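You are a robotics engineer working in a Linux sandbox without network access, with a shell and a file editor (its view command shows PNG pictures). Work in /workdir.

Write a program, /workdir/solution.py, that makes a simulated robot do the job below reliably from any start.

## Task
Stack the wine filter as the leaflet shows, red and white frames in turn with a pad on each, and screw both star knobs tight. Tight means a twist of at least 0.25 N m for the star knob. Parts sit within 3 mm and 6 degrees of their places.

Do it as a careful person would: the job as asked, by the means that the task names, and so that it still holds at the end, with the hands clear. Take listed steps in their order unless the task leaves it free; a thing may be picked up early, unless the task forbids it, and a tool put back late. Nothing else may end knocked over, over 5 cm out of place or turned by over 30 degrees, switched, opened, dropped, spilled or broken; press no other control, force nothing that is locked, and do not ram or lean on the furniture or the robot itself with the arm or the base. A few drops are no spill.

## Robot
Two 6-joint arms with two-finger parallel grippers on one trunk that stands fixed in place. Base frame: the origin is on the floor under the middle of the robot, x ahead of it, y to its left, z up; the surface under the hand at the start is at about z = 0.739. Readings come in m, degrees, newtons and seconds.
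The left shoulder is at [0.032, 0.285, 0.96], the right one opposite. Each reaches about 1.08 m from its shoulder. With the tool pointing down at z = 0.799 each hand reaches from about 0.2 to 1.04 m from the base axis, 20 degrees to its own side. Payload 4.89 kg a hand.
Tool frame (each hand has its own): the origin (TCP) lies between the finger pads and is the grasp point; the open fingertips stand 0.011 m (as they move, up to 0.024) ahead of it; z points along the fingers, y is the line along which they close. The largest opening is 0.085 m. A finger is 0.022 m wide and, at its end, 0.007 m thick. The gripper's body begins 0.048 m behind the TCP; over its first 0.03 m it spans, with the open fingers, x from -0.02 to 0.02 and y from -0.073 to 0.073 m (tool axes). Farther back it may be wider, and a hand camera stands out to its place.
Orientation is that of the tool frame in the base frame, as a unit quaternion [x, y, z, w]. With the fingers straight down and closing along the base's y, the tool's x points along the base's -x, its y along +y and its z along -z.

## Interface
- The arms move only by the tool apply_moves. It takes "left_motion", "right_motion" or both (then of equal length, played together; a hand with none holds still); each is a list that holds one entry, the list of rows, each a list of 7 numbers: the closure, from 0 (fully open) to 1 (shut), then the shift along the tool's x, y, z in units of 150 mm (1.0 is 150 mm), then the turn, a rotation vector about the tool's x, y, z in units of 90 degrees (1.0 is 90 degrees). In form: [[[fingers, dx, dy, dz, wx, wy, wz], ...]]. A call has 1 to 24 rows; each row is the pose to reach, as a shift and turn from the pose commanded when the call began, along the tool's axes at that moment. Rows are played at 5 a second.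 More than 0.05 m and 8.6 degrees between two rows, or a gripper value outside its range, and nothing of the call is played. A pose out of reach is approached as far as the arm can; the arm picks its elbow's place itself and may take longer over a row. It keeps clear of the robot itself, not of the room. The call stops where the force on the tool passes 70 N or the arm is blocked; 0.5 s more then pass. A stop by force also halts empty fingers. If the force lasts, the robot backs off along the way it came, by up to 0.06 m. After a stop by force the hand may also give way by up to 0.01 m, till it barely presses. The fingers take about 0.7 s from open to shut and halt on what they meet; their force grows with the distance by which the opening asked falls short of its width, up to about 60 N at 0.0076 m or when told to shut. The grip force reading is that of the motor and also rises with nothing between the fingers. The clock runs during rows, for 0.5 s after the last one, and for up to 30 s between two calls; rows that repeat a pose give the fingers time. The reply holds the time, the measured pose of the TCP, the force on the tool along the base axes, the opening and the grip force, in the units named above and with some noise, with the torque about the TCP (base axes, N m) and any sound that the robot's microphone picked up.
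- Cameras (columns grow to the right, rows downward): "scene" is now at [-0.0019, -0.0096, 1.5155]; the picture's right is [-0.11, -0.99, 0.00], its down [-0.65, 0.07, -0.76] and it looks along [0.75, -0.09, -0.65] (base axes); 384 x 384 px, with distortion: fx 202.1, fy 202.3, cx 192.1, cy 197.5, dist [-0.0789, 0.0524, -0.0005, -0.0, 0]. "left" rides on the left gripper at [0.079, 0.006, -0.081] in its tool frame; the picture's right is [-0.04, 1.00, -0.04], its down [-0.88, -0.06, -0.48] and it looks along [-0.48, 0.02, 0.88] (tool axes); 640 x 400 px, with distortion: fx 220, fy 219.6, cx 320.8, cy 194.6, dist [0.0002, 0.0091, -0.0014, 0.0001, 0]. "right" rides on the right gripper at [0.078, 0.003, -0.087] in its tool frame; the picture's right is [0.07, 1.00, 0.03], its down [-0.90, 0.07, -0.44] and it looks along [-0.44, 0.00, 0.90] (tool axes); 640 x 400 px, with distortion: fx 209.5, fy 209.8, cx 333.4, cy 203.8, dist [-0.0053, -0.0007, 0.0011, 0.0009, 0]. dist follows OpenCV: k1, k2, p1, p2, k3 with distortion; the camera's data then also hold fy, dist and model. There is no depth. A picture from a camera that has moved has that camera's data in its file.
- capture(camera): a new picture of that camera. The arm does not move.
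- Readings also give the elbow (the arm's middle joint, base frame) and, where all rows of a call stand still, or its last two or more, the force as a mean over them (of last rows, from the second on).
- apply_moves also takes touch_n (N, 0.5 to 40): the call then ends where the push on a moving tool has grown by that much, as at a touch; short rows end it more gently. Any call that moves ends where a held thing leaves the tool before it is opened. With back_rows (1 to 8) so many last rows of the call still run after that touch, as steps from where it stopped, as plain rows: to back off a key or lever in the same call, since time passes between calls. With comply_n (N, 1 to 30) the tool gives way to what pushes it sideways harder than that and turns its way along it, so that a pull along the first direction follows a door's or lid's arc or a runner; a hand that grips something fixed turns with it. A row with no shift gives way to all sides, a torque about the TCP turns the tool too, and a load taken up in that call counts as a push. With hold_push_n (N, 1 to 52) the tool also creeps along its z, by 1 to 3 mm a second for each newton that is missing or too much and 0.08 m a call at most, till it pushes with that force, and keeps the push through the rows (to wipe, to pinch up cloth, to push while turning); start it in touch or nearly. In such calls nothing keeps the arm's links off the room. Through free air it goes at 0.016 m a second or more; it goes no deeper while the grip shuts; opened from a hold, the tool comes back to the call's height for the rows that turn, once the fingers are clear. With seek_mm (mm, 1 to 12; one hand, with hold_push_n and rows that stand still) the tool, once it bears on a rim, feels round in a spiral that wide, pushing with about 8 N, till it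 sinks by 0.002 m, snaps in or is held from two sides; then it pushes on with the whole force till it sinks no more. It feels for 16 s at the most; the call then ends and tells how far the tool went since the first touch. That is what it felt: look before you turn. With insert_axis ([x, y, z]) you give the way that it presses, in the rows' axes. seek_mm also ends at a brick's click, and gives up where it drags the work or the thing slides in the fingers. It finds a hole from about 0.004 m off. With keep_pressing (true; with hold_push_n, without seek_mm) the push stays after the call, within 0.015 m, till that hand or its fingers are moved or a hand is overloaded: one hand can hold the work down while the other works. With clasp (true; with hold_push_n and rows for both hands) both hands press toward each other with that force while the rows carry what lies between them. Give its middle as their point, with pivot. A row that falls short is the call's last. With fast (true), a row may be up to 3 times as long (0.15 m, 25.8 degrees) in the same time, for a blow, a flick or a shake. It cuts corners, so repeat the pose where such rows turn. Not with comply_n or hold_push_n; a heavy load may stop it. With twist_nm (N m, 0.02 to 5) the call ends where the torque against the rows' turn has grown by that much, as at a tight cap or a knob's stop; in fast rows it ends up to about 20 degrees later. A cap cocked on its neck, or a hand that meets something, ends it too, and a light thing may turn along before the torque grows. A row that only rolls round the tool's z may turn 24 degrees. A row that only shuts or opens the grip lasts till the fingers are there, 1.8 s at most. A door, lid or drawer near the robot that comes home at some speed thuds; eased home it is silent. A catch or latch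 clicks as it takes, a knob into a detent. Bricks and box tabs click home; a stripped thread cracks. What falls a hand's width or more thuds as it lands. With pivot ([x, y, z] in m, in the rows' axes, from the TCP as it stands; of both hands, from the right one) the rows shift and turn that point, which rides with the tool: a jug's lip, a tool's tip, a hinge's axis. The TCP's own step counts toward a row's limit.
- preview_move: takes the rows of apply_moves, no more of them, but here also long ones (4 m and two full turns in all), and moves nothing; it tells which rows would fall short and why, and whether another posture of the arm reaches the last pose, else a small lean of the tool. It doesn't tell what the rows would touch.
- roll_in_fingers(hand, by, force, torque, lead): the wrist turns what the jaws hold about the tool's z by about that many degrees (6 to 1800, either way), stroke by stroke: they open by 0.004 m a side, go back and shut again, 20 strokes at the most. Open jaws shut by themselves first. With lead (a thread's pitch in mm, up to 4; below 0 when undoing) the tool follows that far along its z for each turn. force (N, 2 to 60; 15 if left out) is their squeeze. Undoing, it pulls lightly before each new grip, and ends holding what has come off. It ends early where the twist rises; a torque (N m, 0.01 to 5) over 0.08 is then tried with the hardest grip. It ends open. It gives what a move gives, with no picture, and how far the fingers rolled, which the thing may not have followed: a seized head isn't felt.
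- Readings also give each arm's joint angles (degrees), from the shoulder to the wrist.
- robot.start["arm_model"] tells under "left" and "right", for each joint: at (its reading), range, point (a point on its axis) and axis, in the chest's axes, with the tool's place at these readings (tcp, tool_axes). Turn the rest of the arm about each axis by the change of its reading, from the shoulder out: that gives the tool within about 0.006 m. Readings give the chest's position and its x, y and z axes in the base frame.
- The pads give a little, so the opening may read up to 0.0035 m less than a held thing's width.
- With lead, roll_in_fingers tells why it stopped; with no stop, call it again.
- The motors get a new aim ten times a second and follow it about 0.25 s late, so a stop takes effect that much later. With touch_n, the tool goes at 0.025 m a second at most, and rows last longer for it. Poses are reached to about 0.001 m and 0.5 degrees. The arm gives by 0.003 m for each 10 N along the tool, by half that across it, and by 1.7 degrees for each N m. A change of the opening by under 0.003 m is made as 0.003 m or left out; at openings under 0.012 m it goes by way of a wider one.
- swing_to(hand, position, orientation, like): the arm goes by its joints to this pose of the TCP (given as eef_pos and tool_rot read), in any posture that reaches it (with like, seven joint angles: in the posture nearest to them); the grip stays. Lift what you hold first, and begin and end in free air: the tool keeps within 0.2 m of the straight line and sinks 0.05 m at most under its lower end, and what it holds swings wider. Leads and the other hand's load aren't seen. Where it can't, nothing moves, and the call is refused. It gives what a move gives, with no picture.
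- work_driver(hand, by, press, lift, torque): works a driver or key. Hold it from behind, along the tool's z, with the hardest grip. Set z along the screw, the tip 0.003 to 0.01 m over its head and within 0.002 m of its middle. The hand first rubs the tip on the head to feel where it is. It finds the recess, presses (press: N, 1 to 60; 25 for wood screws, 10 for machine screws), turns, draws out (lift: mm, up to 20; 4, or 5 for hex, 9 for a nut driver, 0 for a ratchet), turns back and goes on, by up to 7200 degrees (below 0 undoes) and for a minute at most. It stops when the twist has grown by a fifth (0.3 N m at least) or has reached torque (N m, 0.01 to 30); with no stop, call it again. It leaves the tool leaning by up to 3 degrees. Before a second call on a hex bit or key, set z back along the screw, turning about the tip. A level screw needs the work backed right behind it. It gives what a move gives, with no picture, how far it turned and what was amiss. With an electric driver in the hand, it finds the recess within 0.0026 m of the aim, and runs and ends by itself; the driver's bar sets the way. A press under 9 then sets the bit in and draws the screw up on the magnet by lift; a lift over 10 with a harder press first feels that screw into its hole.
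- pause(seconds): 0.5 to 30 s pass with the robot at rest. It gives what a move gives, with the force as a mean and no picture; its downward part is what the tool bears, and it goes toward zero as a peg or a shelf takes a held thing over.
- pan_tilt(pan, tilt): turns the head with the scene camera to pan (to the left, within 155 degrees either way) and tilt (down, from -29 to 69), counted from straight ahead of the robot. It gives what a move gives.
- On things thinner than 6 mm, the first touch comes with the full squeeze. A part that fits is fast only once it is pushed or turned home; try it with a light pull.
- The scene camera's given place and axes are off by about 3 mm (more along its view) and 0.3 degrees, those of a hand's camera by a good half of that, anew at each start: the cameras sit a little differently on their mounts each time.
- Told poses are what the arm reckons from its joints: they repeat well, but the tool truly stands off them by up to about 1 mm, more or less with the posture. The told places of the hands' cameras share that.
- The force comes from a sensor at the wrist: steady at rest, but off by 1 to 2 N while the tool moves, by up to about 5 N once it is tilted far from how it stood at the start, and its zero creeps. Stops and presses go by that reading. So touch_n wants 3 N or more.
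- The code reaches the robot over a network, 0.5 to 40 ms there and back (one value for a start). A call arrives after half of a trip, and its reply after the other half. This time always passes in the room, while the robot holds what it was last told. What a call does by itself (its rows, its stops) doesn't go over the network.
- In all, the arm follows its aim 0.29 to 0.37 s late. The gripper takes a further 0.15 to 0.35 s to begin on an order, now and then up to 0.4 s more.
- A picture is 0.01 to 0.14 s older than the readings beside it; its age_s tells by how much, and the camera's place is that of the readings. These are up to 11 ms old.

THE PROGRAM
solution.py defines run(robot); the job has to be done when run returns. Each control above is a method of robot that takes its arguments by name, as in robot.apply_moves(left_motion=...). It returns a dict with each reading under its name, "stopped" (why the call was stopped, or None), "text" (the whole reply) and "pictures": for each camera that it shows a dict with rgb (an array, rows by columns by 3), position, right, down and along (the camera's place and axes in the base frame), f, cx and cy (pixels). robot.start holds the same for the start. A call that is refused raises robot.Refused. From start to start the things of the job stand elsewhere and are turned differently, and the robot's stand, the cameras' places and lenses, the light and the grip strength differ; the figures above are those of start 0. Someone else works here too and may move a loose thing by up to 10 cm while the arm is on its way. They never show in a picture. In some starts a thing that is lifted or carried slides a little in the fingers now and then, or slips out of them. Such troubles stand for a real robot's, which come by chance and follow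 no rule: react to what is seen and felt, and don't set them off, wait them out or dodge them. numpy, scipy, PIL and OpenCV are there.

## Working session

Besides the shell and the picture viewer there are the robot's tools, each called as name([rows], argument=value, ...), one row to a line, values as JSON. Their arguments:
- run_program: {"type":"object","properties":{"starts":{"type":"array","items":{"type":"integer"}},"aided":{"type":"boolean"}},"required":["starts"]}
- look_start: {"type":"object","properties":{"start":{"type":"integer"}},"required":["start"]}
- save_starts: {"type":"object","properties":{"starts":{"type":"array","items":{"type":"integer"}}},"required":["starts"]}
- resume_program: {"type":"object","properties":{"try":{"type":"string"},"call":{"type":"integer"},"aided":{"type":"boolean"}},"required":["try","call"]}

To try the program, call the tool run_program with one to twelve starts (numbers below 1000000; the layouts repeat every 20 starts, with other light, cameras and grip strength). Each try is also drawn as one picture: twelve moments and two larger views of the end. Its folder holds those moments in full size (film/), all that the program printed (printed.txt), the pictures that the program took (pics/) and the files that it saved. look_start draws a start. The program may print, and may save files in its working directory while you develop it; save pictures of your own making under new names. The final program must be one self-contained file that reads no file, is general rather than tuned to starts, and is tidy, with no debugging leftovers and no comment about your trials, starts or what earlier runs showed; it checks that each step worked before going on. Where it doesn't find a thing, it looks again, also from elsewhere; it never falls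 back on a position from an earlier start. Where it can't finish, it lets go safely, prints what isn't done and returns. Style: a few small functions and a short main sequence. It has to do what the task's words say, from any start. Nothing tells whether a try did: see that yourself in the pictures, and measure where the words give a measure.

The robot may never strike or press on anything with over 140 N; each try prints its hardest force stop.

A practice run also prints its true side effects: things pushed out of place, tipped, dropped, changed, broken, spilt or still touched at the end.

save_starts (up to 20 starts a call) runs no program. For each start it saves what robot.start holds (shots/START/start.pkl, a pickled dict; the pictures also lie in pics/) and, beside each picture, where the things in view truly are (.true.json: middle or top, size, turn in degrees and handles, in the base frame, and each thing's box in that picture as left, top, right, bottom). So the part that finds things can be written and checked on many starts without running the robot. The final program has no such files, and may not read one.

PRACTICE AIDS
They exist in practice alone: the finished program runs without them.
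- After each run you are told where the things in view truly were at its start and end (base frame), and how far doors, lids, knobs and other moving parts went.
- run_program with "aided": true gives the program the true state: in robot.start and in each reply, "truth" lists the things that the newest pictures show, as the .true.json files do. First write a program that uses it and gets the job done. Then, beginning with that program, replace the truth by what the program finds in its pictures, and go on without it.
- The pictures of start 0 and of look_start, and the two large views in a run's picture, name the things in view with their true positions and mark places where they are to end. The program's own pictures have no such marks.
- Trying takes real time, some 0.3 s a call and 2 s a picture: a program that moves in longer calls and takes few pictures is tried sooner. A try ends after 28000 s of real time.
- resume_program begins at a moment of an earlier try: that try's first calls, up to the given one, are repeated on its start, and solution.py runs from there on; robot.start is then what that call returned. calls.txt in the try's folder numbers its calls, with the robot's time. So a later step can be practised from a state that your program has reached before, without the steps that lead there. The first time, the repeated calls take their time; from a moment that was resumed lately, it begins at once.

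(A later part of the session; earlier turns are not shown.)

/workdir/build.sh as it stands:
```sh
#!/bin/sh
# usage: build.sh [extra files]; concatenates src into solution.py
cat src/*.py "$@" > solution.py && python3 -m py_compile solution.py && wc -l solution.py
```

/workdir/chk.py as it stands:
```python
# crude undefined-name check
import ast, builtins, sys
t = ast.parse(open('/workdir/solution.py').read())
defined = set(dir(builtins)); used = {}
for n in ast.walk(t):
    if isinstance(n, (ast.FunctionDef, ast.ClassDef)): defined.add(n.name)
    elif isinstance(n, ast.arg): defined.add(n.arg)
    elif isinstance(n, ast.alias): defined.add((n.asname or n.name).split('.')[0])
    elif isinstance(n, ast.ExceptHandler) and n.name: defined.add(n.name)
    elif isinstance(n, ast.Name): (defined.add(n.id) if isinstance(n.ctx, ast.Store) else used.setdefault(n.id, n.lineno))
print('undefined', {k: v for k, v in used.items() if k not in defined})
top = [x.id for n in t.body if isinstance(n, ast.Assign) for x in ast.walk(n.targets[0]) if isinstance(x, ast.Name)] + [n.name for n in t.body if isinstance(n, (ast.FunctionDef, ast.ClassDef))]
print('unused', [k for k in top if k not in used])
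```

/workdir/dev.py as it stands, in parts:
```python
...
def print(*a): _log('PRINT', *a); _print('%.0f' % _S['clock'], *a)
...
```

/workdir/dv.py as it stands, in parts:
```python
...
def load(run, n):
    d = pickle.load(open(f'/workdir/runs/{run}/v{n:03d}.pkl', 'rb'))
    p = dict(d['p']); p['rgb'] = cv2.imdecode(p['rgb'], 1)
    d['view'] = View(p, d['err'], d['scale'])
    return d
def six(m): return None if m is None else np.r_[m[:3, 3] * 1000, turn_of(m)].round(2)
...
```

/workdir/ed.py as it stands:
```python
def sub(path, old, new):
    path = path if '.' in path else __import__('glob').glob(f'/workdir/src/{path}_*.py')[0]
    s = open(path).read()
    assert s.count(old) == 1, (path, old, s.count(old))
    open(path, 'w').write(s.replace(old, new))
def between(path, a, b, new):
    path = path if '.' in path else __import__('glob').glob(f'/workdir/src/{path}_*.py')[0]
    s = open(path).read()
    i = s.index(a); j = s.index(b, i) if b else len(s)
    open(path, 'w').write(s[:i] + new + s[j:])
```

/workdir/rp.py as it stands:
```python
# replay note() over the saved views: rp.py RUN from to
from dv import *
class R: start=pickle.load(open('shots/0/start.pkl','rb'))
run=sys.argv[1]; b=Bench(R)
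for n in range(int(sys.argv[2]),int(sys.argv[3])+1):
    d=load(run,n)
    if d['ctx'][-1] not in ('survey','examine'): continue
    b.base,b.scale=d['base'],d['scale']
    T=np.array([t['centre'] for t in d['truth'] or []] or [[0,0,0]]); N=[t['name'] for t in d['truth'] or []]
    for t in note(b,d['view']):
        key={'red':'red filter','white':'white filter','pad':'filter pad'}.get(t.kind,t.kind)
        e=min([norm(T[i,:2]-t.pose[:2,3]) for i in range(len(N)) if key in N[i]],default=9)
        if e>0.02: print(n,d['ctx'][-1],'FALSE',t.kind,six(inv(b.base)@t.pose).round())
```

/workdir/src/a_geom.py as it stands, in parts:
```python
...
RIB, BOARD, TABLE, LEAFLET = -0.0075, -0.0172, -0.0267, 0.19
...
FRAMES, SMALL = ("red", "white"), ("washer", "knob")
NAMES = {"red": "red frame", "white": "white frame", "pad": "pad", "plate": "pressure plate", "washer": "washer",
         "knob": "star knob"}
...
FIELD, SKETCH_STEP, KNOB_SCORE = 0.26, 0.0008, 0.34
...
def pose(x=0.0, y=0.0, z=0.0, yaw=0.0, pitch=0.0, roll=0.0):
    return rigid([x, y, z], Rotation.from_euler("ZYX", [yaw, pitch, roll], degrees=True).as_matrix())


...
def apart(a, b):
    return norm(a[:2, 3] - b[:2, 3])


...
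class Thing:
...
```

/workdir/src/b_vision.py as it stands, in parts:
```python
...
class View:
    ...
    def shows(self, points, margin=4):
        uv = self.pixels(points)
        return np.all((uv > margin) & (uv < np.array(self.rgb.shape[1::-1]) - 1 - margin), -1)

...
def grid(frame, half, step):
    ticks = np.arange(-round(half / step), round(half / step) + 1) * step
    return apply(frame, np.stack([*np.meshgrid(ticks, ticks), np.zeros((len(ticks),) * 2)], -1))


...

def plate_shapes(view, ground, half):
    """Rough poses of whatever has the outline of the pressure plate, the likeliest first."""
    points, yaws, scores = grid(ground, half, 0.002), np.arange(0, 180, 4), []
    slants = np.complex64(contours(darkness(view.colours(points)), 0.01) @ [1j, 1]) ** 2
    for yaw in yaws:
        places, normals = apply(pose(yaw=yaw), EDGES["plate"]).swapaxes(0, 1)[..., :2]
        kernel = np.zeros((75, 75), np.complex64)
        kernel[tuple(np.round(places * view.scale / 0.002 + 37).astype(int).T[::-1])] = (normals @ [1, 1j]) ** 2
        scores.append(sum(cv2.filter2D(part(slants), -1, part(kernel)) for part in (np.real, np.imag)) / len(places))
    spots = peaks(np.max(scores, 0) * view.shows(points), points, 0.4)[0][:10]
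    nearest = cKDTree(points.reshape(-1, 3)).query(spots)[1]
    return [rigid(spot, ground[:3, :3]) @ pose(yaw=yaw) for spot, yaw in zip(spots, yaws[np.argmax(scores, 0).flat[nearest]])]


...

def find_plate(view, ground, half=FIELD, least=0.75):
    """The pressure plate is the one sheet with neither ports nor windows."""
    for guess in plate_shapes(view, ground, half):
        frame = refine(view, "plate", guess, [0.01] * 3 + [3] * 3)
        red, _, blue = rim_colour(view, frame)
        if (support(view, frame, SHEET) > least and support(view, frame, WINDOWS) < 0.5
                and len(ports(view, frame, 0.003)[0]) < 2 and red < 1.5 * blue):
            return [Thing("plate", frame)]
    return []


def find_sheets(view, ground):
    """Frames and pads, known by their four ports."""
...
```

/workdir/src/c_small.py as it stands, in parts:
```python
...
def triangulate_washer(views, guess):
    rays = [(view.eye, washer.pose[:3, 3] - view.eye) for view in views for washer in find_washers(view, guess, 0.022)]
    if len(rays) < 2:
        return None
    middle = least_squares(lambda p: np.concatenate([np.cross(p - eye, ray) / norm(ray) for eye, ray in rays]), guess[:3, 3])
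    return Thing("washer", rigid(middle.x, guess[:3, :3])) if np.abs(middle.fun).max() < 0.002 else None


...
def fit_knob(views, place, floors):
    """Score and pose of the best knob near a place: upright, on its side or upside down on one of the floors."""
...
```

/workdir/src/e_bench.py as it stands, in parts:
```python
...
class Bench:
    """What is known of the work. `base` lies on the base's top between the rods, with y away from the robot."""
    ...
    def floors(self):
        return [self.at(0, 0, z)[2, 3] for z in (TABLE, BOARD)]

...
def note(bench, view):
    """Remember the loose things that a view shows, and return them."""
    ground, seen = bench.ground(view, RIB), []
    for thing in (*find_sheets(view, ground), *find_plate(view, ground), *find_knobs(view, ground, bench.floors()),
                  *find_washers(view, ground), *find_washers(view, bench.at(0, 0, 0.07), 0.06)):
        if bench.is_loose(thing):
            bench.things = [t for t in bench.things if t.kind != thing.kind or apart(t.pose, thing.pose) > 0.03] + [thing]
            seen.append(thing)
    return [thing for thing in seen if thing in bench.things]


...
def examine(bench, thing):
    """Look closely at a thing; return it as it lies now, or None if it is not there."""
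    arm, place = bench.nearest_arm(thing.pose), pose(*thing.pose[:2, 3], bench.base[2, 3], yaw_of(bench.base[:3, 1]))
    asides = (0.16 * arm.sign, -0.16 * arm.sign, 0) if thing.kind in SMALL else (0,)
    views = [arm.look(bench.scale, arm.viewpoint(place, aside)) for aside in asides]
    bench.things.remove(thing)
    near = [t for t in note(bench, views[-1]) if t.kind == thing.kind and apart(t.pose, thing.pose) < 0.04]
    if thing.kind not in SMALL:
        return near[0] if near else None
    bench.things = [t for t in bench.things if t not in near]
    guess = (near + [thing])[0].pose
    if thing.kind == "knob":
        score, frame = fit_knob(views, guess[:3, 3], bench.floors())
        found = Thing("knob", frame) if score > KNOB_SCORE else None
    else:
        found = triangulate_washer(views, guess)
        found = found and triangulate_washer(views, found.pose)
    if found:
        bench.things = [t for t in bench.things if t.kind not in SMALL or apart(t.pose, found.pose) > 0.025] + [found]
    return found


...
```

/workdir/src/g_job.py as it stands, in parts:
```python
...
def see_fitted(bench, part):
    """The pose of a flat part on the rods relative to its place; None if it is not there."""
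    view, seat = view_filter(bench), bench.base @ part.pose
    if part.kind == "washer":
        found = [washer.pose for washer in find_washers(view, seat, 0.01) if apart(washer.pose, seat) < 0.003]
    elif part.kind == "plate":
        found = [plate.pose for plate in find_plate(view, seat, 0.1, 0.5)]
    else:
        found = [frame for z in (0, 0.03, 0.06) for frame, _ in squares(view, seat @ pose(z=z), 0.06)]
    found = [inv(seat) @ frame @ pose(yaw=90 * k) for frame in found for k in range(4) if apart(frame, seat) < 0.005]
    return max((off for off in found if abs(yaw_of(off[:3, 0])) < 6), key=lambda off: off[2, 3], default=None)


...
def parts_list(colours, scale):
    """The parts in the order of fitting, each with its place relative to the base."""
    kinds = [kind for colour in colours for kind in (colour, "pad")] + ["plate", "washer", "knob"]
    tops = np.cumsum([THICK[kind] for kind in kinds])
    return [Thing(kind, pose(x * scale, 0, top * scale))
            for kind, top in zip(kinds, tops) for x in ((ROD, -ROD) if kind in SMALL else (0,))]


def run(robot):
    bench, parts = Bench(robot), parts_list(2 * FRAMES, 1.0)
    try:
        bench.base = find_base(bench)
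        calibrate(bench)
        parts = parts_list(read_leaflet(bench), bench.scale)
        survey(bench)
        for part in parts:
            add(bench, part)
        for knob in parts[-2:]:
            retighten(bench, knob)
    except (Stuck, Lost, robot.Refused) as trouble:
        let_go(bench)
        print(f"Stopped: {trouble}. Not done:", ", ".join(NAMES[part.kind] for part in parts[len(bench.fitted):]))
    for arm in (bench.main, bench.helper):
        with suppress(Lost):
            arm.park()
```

View /workdir/m.png

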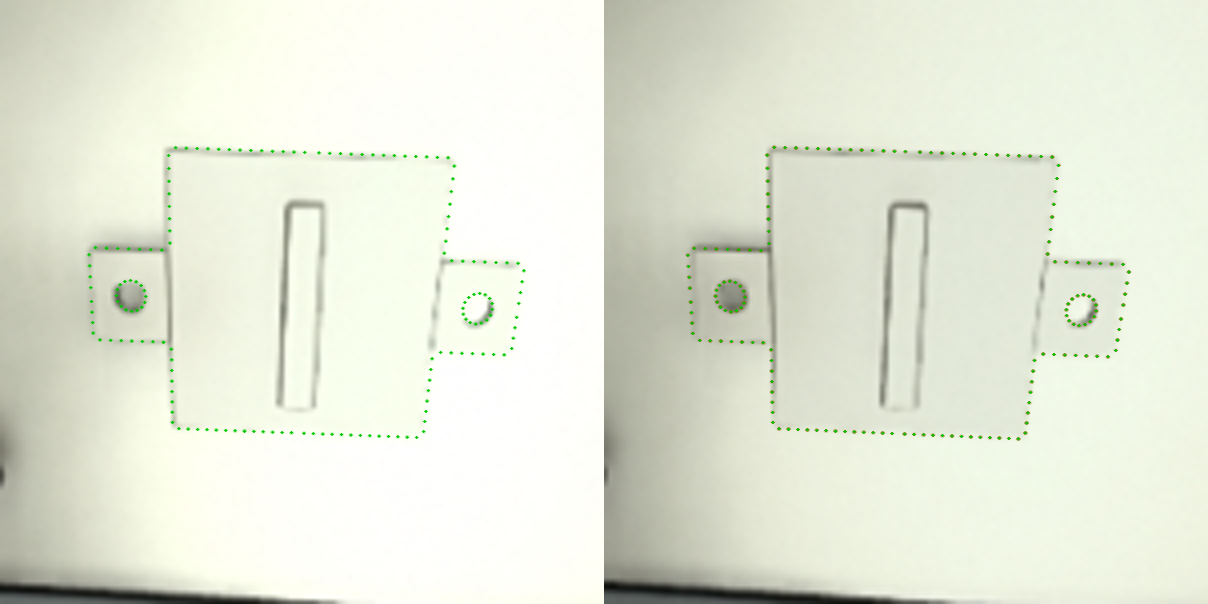

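```bash
cd /workdir && python3 - <<'E'
from ed import *
sub('b','''def plate_shapes(view, ground, half):''','''def plate_shapes(view, ground):''')
sub('b','''grid(ground, half, 0.002), np.arange(0, 180, 4)''','''grid(ground, FIELD, 0.002), np.arange(0, 180, 4)''')
sub('b','''def find_plate(view, ground, half=FIELD, least=0.75):''','''def find_plate(view, guesses, least=0.75):''')
sub('b','''    for guess in plate_shapes(view, ground, half):''','''    for guess in guesses:''')
sub('e','''    for thing in (*find_sheets(view, ground), *find_plate(view, ground),''','''    plates = [t.pose for t in bench.things if t.kind == "plate" and view.shows(t.pose[:3, 3])]
    plates += plate_shapes(view, ground) + plate_shapes(view, ground @ pose(z=TABLE - BOARD))
    for thing in (*find_sheets(view, ground), *find_plate(view, plates),''')
sub('e','''    bench.things.remove(thing)
    near = [t for t in note(bench, views[-1]) if t.kind == thing.kind and apart(t.pose, thing.pose) < 0.04]
    if thing.kind not in SMALL:
        return near[0] if near else None
    bench.things = [t for t in bench.things if t not in near]
    guess = (near + [thing])[0].pose
    if thing.kind == "knob":
        score, frame = fit_knob(views, guess[:3, 3], bench.floors())
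        found = Thing("knob", frame) if score > KNOB_SCORE else None
    else:
        found = triangulate_washer(views, guess)
        found = found and triangulate_washer(views, found.pose)
''','''    near = [t for t in note(bench, views[-1]) if t.kind == thing.kind and apart(t.pose, thing.pose) < 0.04] + [thing]
    bench.things = [t for t in bench.things if t not in near]
    if thing.kind == "knob":
        score, frame = fit_knob(views, near[0].pose[:3, 3], bench.floors())
        found = Thing("knob", frame) if score > KNOB_SCORE else None
    elif thing.kind == "washer":
        found = triangulate_washer(views, near[0].pose)
        found = found and triangulate_washer(views, found.pose)
    else:
        found = None if near[0] is thing else near[0]
''')
sub('g','find_plate(view, seat, 0.1, 0.5)','find_plate(view, [seat, seat @ pose(z=0.015)], 0.5)')
sub('g','''        print(f"Stopped: {trouble}. Not done:", ", ".join(NAMES[part.kind] for part in parts[len(bench.fitted):]))''','''        rest = [NAMES[part.kind] for part in parts[len(bench.fitted):]] + ["the last tightening of both knobs"]
        print(f"Stopped: {trouble}. Not done: {', '.join(rest)}.")''')
E
./build.sh && python3 chk.py; python3 - <<'E'
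from dv import *
import time
class R: start=pickle.load(open('shots/0/start.pkl','rb'))
b=Bench(R); d=load('015_start60',67); b.base,b.scale=d['base'],d['scale']
t=time.time(); print([(t.kind,six(inv(b.base)@t.pose)) for t in note(b,d['view'])],time.time()-t)
for run,n in (('015_start60',83),('014_start43',62),('014_start43',58),('014_start42',58)):
    d=load(run,n); seat=d['base']@parts_list(2*FRAMES,d['scale'])[8].pose
    print([six(inv(seat)@p.pose) for p in find_plate(d['view'],[seat,seat@pose(z=.015)],.5)])
E
python3 rp.py 015_start61 0 30; ./build.sh dev.py
```

```text
1118 solution.py
undefined {}
unused ['run']
[('knob', array([  29.54, -151.87,   -7.97,    0.  ,    0.  ,   96.8 ]))] 2.204291820526123
[array([-0.12,  0.21, -1.65, -1.04, -0.77, -0.12])]
[array([ 0.65,  0.42, -2.61,  0.66,  0.16, -0.04])]
[]
[array([ 0.55, -0.21, -1.12,  0.71, -0.3 , -0.1 ])]
1197 solution.py
```

```bash
cd /workdir && ls && cat build.sh && wc -l src/*
```

```text
__pycache__
ba.py
build.sh
cal.pkl
chk.py
dev.py
dv.py
ed.py
ex1.py
ex2.py
ex3.py
ex4.py
ex5.py
ex6.py
ex7.py
exp.py
exp0.py
exp1.py
exp_body.py
idx.pkl
lg.sh
lib0.py
lib1.py
m.png
m1.png
mkexp.py
mont.py
mont2.py
pics
reach.py
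rp.py
runs
shots
sm.py
solution.py
src
src_bak14
start0
t1.py
t10.py
t11.py
t12.py
t13.py
t14.py
t15.py
t16.py
t17.py
t2.py
t20.py
t21.py
t22.py
t23.py
t24.py
t25.py
t26.py
t3.py
t4.py
t4b.py
t5.py
t6.py
t7.py
t8.py
t9.py
tab.py
tab2.py
vis0.py
#!/bin/sh
# usage: build.sh [extra files]; concatenates src into solution.py
cat src/*.py "$@" > solution.py && python3 -m py_compile solution.py && wc -l solution.py
  139 src/a_geom.py
  206 src/b_vision.py
   94 src/c_small.py
  122 src/d_move.py
  160 src/e_bench.py
  128 src/f_plan.py
  269 src/g_job.py
 1118 total
```

```bash
cd /workdir && cat src/a_geom.py src/b_vision.py
```

```text
"""Stack the wine filter as its leaflet shows and screw both star knobs tight.

The arm nearer to the filter base builds the stack; the other one fetches what lies out of its reach.
Poses are 4x4 matrices, in metres and degrees. A flat part has its origin in the middle of its top face,
with x through its two holes. A knob has it in the middle of its star, with z pointing away from its hub.
"""
import itertools
from contextlib import suppress
from dataclasses import dataclass

import cv2
import numpy as np
from numpy.linalg import inv, norm
from scipy import ndimage
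from scipy.optimize import least_squares
from scipy.spatial import cKDTree
from scipy.spatial.transform import Rotation

# Sizes of the kit at scale 1; its true scale is measured by the cameras.
PORT, PORT_RADIUS = 0.0347, 0.003
ROD, HOLE_RADIUS, ROD_HEIGHT, SHOULDER = 0.052, 0.0044, 0.0835, 0.0615
BODY, PLATE, EAR_END, EAR_SIDE, BAR, RIM = 0.0405, 0.0401, 0.064, 0.0132, 0.0066, 0.0292
SLAB, BARB = (0.076, 0.0473), np.array([0.0607, -0.0576, -0.006])
RIB, BOARD, TABLE, LEAFLET = -0.0075, -0.0172, -0.0267, 0.19
WASHER_RADIUS, WASHER_BORE = 0.011, 0.0046
STAR_FLAT, STAR_HALF, HUB_RADIUS, HUB_END = 0.0154, 0.0065, 0.008, 0.0185
THICK = {"red": 0.0114, "white": 0.0114, "pad": 0.0038, "plate": 0.0076, "washer": 0.0024, "knob": HUB_END}
KNOB_HEIGHT = {0: HUB_END, 90: STAR_FLAT, 180: STAR_HALF}
FRAMES, SMALL = ("red", "white"), ("washer", "knob")
NAMES = {"red": "red frame", "white": "white frame", "pad": "pad", "plate": "pressure plate", "washer": "washer",
         "knob": "star knob"}

# Half the side of the square searched in a picture; the grid and the least score for matching a knob.
FIELD, SKETCH_STEP, KNOB_SCORE = 0.26, 0.0008, 0.34


class Stuck(Exception):
    """The job cannot go on."""


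class Lost(Exception):
    """A try at one part has failed; it can be tried anew."""


# ---------------------------------------------------------------- geometry

def pose(x=0.0, y=0.0, z=0.0, yaw=0.0, pitch=0.0, roll=0.0):
    return rigid([x, y, z], Rotation.from_euler("ZYX", [yaw, pitch, roll], degrees=True).as_matrix())


def rigid(position, axes):
    matrix = np.eye(4)
    matrix[:3, :3], matrix[:3, 3] = axes, position
    return matrix


def turn(vector):
    return Rotation.from_rotvec(vector, degrees=True).as_matrix()


def turn_of(matrix):
    return Rotation.from_matrix(matrix[:3, :3]).as_rotvec(degrees=True)


def nudge(six):
    return rigid(six[:3], turn(six[3:6]))


def apply(frame, points):
    return np.asarray(points) @ frame[:3, :3].T + frame[:3, 3]


def yaw_of(vector):
    return np.degrees(np.arctan2(vector[1], vector[0]))


def tilt_of(frame):
    return np.degrees(np.arccos(np.clip(frame[2, 2], -1, 1)))


def apart(a, b):
    return norm(a[:2, 3] - b[:2, 3])


def gap(a, b):
    """How far two poses differ, a degree counting as a millimetre."""
    return norm(a[:3, 3] - b[:3, 3]) + norm(turn_of(inv(a) @ b)) / 1000


def at_height(frame, z):
    return pose(z=z - frame[2, 3]) @ frame


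def first(pair):
    return pair[0]


def outline(*segments):
    """Points and outward normals along clockwise segments of one quadrant, mirrored into all four."""
    rows = []
    for x0, y0, x1, y1 in segments:
        length = np.hypot(x1 - x0, y1 - y0)
        for t in np.linspace(0.002, length - 0.002, int(length / 0.003)) / length:
            rows.append([[x0 + t * (x1 - x0), y0 + t * (y1 - y0), 0], [(y0 - y1) / length, (x1 - x0) / length, 0]])
    return np.vstack([np.array(rows) * [x, y, 1] for x in (1, -1) for y in (1, -1)])


def circle(count):
    angles = np.arange(count) * 2 * np.pi / count
    return np.c_[np.cos(angles), np.sin(angles), np.zeros(count)]


PORTS = PORT * np.array([[1, 1, 0], [-1, 1, 0], [-1, -1, 0], [1, -1, 0]])
STAR = circle(48) * (0.0157 - 0.0017 * np.cos(np.arange(48) * np.pi / 4))[:, None]
LOBES = np.stack([STAR, np.cross(np.roll(STAR, -1, 0) - np.roll(STAR, 1, 0), [0, 0, 1])], 1)
LOBES[:, 1] /= norm(LOBES[:, 1], axis=1, keepdims=True)
HUB = circle(24) * HUB_RADIUS
EARS = outline((BODY, EAR_SIDE, EAR_END, EAR_SIDE), (EAR_END, EAR_SIDE, EAR_END, 0))
SHEET = np.vstack([EARS, outline((0, BODY, BODY, BODY), (BODY, BODY, BODY, EAR_SIDE))])
WINDOWS = outline((0, BAR, RIM, BAR), (RIM, BAR, RIM, RIM), (RIM, RIM, 0, RIM))
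HOLES = np.vstack([np.stack([HOLE_RADIUS * circle(16) + [x, 0, 0], -circle(16)], 1) for x in (ROD, -ROD)])
EDGES = {
    "red": np.vstack([SHEET, HOLES, WINDOWS]),
    "white": np.vstack([SHEET, HOLES, WINDOWS]),
    "pad": np.vstack([SHEET, HOLES]),
    "plate": np.vstack([EARS, HOLES, outline((0, PLATE, PLATE, PLATE), (PLATE, PLATE, PLATE, EAR_SIDE))]),
    "base": outline((0, SLAB[1], *SLAB), (*SLAB, SLAB[0], 0)),
    "washer": np.vstack([np.stack([WASHER_RADIUS * circle(40), circle(40)], 1),
                         np.stack([WASHER_BORE * circle(16), -circle(16)], 1)]),
    "knob": np.vstack([LOBES[side * STAR[:, 0] < -0.007] + [[0, 0, 0.0052 * side], [0, 0, 0]] for side in (1, -1)]),
}


@dataclass(eq=False)
class Thing:
    kind: str
    pose: np.ndarray


# ---------------------------------------------------------------- seeing

class View:
    """A picture, with its camera corrected by `error`: shift, turn, focal length and centre."""

    def __init__(self, picture, error, scale):
        self.picture, self.scale = picture, scale
        self.told = rigid(picture["position"], np.column_stack([picture[k] for k in ("right", "down", "along")]))
        self.rgb = np.asarray(picture["rgb"], np.float32)
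        self.grain = np.median(np.abs(cv2.Laplacian(self.rgb[..., 1], -1)))
        self.correct(error)

    def correct(self, error):
        self.pose = self.told @ nudge(error)
        self.eye = self.pose[:3, 3]
        self.focal = np.array([self.picture["f"], self.picture["fy"]]) * (1 + error[6])
        self.centre = np.array([self.picture["cx"], self.picture["cy"]]) + error[7:9]

    def pixels(self, points):
        local = (points - self.eye) @ self.pose[:3, :3]
        x, y = np.moveaxis(np.clip(local[..., :2] / np.maximum(local[..., 2:], 1e-6), -2.5, 2.5), -1, 0)
        k1, k2, p1, p2, k3 = self.picture["dist"]
        r2 = np.minimum(x * x + y * y, 3.5)
        gain = 1 + r2 * (k1 + r2 * (k2 + r2 * k3))
        bent = [x * gain + 2 * p1 * x * y + p2 * (r2 + 2 * x * x), y * gain + p1 * (r2 + 2 * y * y) + 2 * p2 * x * y]
        return np.stack(bent, -1) * self.focal + self.centre

    def shows(self, points, margin=4):
        uv = self.pixels(points)
        return np.all((uv > margin) & (uv < np.array(self.rgb.shape[1::-1]) - 1 - margin), -1)

    def colours(self, points):
        uv = self.pixels(points).astype(np.float32)
        sampled = cv2.remap(self.rgb, uv.reshape(len(uv), -1, 2), None, cv2.INTER_CUBIC, borderMode=cv2.BORDER_REPLICATE)
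        return np.maximum(sampled, 0).reshape(points.shape)

    def on_level(self, points, z):
        """Where the points appear to lie on the level plane at height z."""
        return self.eye + (points - self.eye) * (z - self.eye[2]) / (points[..., 2:] - self.eye[2])


def grid(frame, half, step):
    ticks = np.arange(-round(half / step), round(half / step) + 1) * step
    return apply(frame, np.stack([*np.meshgrid(ticks, ticks), np.zeros((len(ticks),) * 2)], -1))


def summit(before, top, after):
    return 0.5 * (before - after) / np.minimum(before + after - 2 * top, -1e-9)


def peaks(score, points, least):
    """Places and values of the local maxima of a score over a grid, best first."""
    tops = (score > least) & (score == ndimage.maximum_filter(score, 7))
    j, i = np.array(np.nonzero(tops[1:-1, 1:-1])) + 1
    across = summit(score[j, i - 1], score[j, i], score[j, i + 1])[:, None] * (points[0, 1] - points[0, 0])
    along = summit(score[j - 1, i], score[j, i], score[j + 1, i])[:, None] * (points[1, 0] - points[0, 0])
    order = np.argsort(-score[j, i])
    return (points[j, i] + across + along)[order], score[j, i][order]


def darkness(colours):
    return -np.log(colours.max(-1) + 20)


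def brassiness(colours):
    return 1.5 * np.log(colours[..., :2].mean(-1) + 20) - np.log(colours[..., 2] + 20)


def discs(view, frame, half, radius, least, shade=darkness, fineness=3):
    """Middles of round patches on the plane of `frame` that stand out in the given shade."""
    points = grid(frame, half + 1.6 * radius, radius / fineness)
    reach = norm(grid(pose(), 1.6 * radius, radius / fineness), axis=-1) / radius
    window = (reach <= 1.6) / np.sum(reach <= 1.6)
    model = np.clip(3 * (1 - reach), -0.5, 0.5)
    model -= np.sum(model * window)
    model /= np.sqrt(np.sum(model ** 2 * window))
    image = shade(view.colours(points))
    image -= image.mean()
    spread = cv2.filter2D(image ** 2, -1, window) - cv2.filter2D(image, -1, window) ** 2
    score = cv2.filter2D(image, -1, model * window) / np.sqrt(np.abs(spread) + 0.03 ** 2) * view.shows(points)
    inner = slice(len(reach) // 2, -(len(reach) // 2))
    return peaks(score[inner, inner], points[inner, inner], least)[0]


def edge_offsets(view, frame, edges, width):
    """How far along its normal each outline point has a clear edge; NaN where it has none."""
    steps = np.arange(-width - 0.001, width + 0.00101, 0.00025)
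    points, normals = edges[:, 0] * view.scale, edges[:, 1]
    lines = points[:, None] + steps[:, None] * normals[:, None]
    aside = np.cross(normals, [0, 0, 0.0008])[:, None]
    colours = np.mean([view.colours(apply(frame, lines + k * aside)) for k in (-1, 0, 1)], 0)
    slope = norm(ndimage.gaussian_filter1d(colours, 1.5, axis=1, order=1), axis=2)
    crest = (slope == ndimage.maximum_filter1d(slope, 5, axis=1)) & (np.abs(steps) <= width)
    crest &= slope > np.maximum(0.8 + 0.2 * view.grain, 2 * np.percentile(slope, 20, axis=1, keepdims=True))
    best = np.argmax(crest * slope * np.exp(-(steps / width) ** 2), 1)
    rows = np.arange(len(best))
    offsets = steps[best] + 0.00025 * summit(*(slope[rows, best + k] for k in (-1, 0, 1)))
    return np.where(crest.any(1) & view.shows(apply(frame, points)), offsets, np.nan)


def support(view, frame, edges, within=0.0012):
    """The share of an outline that the picture bears out."""
    return np.mean(np.abs(edge_offsets(view, frame, edges, 1.5 * within)) < within)


def ports(view, frame, width):
    """The dark corner ports found near their places: their numbers and their pixels."""
    found = {k: discs(view, frame @ pose(*port * view.scale), width, PORT_RADIUS, 0.8, fineness=10)
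             for k, port in enumerate(PORTS)}
    numbers = [k for k in found if len(found[k])]
    return numbers, view.pixels(np.reshape([found[k][0] for k in numbers], (-1, 3)))


def solve(view, guess, slack, dots, seen, rims=np.zeros((0, 3)), lines=np.zeros((0, 3))):
    """The pose near a guess that lays dots on their pixels and rim points on their lines in the picture."""
    def misfit(x):
        frame = guess @ nudge(x * slack)
        off_line = np.sum(view.pixels(apply(frame, rims)) * lines[:, :2], 1) - lines[:, 2]
        off_dot = (view.pixels(apply(frame, dots)) - seen).ravel()
        return np.r_[np.arcsinh(off_line / 0.4), 8 * np.arcsinh(off_dot), x]

    return guess @ nudge(least_squares(misfit, np.zeros(6), method="lm", max_nfev=400).x * slack)


def refine(view, kind, guess, slack, widths=(0.005, 0.002, 0.001, 0.001)):
    """Fit a part by its ports and by those top edges that cannot be mistaken for the foot of their wall."""
    frame, edges = guess, EDGES[kind]
    for width in widths:
        sight = apply(inv(frame), view.eye) - edges[:, 0] * view.scale
        wall = np.sum(sight * edges[:, 1], 1) / sight[:, 2] * THICK[kind]
        offsets = edge_offsets(view, frame, edges, width)
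        clear = np.isfinite(offsets) & ((wall < 0.0004) | (wall > 0.002 + 1.2 * width))
        rims, normals = edges[clear, 0] * view.scale, edges[clear, 1]
        found = rims + offsets[clear, None] * normals
        here = view.pixels(apply(frame, found))
        across = (view.pixels(apply(frame, found + np.cross(normals, [0, 0, 0.001]))) - here)[:, ::-1] * [1, -1]
        across /= norm(across, axis=1, keepdims=True)
        numbers, seen = ports(view, frame, width + 0.001) if kind in FRAMES + ("pad",) else ([], np.zeros((0, 2)))
        frame = solve(view, guess, np.array(slack), PORTS[numbers] * view.scale, seen,
                      rims, np.c_[across, np.sum(across * here, 1)])
    return frame


def squares(view, ground, half=FIELD):
    """Poses of all squares of four ports, each in both of its directions."""
    spots = discs(view, ground, half, PORT_RADIUS, 0.7)[:120]
    tree, known = cKDTree(spots), set()
    for a, b in tree.query_pairs(3.5 * PORT):
        middle, arm = (spots[a] + spots[b]) / 2, (spots[a] - spots[b]) / 2
        side = np.cross([0, 0, 1], arm)
        misses, (c, d) = tree.query([middle + side, middle - side])
        if norm(arm) < 1.2 * PORT or misses.max() > 0.012 or frozenset((a, b, c, d)) in known:
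            continue
        known.add(frozenset((a, b, c, d)))
        seen, dots = view.pixels(spots[[a, c, b, d]]), PORTS * view.scale
        frame = solve(view, pose(*middle, yaw_of(arm) - 45), np.array([0.03] * 3 + [8] * 3), dots, seen)
        if np.abs(view.pixels(apply(frame, dots)) - seen).max() < 0.7 and tilt_of(frame) < 35:
            yield frame, frame @ pose(yaw=90)


def contours(image, faint):
    """The slopes of an image, evened out so that strong and weak edges count alike."""
    slopes = np.dstack(np.gradient(cv2.GaussianBlur(image, (0, 0), 1)))
    strength = cv2.GaussianBlur(np.sum(slopes ** 2, -1), (0, 0), 3)
    return np.float32(slopes / np.sqrt(strength + faint ** 2)[..., None])


def plate_shapes(view, ground):
    """Rough poses of whatever has the outline of the pressure plate, the likeliest first."""
    points, yaws, scores = grid(ground, FIELD, 0.002), np.arange(0, 180, 4), []
    slants = np.complex64(contours(darkness(view.colours(points)), 0.01) @ [1j, 1]) ** 2
    for yaw in yaws:
        places, normals = apply(pose(yaw=yaw), EDGES["plate"]).swapaxes(0, 1)[..., :2]
        kernel = np.zeros((75, 75), np.complex64)
        kernel[tuple(np.round(places * view.scale / 0.002 + 37).astype(int).T[::-1])] = (normals @ [1, 1j]) ** 2
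        scores.append(sum(cv2.filter2D(part(slants), -1, part(kernel)) for part in (np.real, np.imag)) / len(places))
    spots = peaks(np.max(scores, 0) * view.shows(points), points, 0.4)[0][:10]
    nearest = cKDTree(points.reshape(-1, 3)).query(spots)[1]
    return [rigid(spot, ground[:3, :3]) @ pose(yaw=yaw) for spot, yaw in zip(spots, yaws[np.argmax(scores, 0).flat[nearest]])]


def rim_colour(view, frame):
    return np.median(view.colours(apply(frame, view.scale * (SHEET[:, 0] - 0.004 * SHEET[:, 1]))), 0)


def find_plate(view, guesses, least=0.75):
    """The pressure plate is the one sheet with neither ports nor windows."""
    for guess in guesses:
        frame = refine(view, "plate", guess, [0.01] * 3 + [3] * 3)
        red, _, blue = rim_colour(view, frame)
        if (support(view, frame, SHEET) > least and support(view, frame, WINDOWS) < 0.5
                and len(ports(view, frame, 0.003)[0]) < 2 and red < 1.5 * blue):
            return [Thing("plate", frame)]
    return []


def find_sheets(view, ground):
    """Frames and pads, known by their four ports."""
    things = []
    for both in squares(view, ground):
        frame = max(both, key=lambda f: support(view, f, EARS))
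        red, green, _ = rim_colour(view, frame)
        if support(view, frame, EARS) > 0.3 and support(view, frame, SHEET) > 0.45:
            kind = "red" if red > 1.5 * green else "white" if support(view, frame, WINDOWS) > 0.6 else "pad"
            things.append(Thing(kind, frame))
    return things
```

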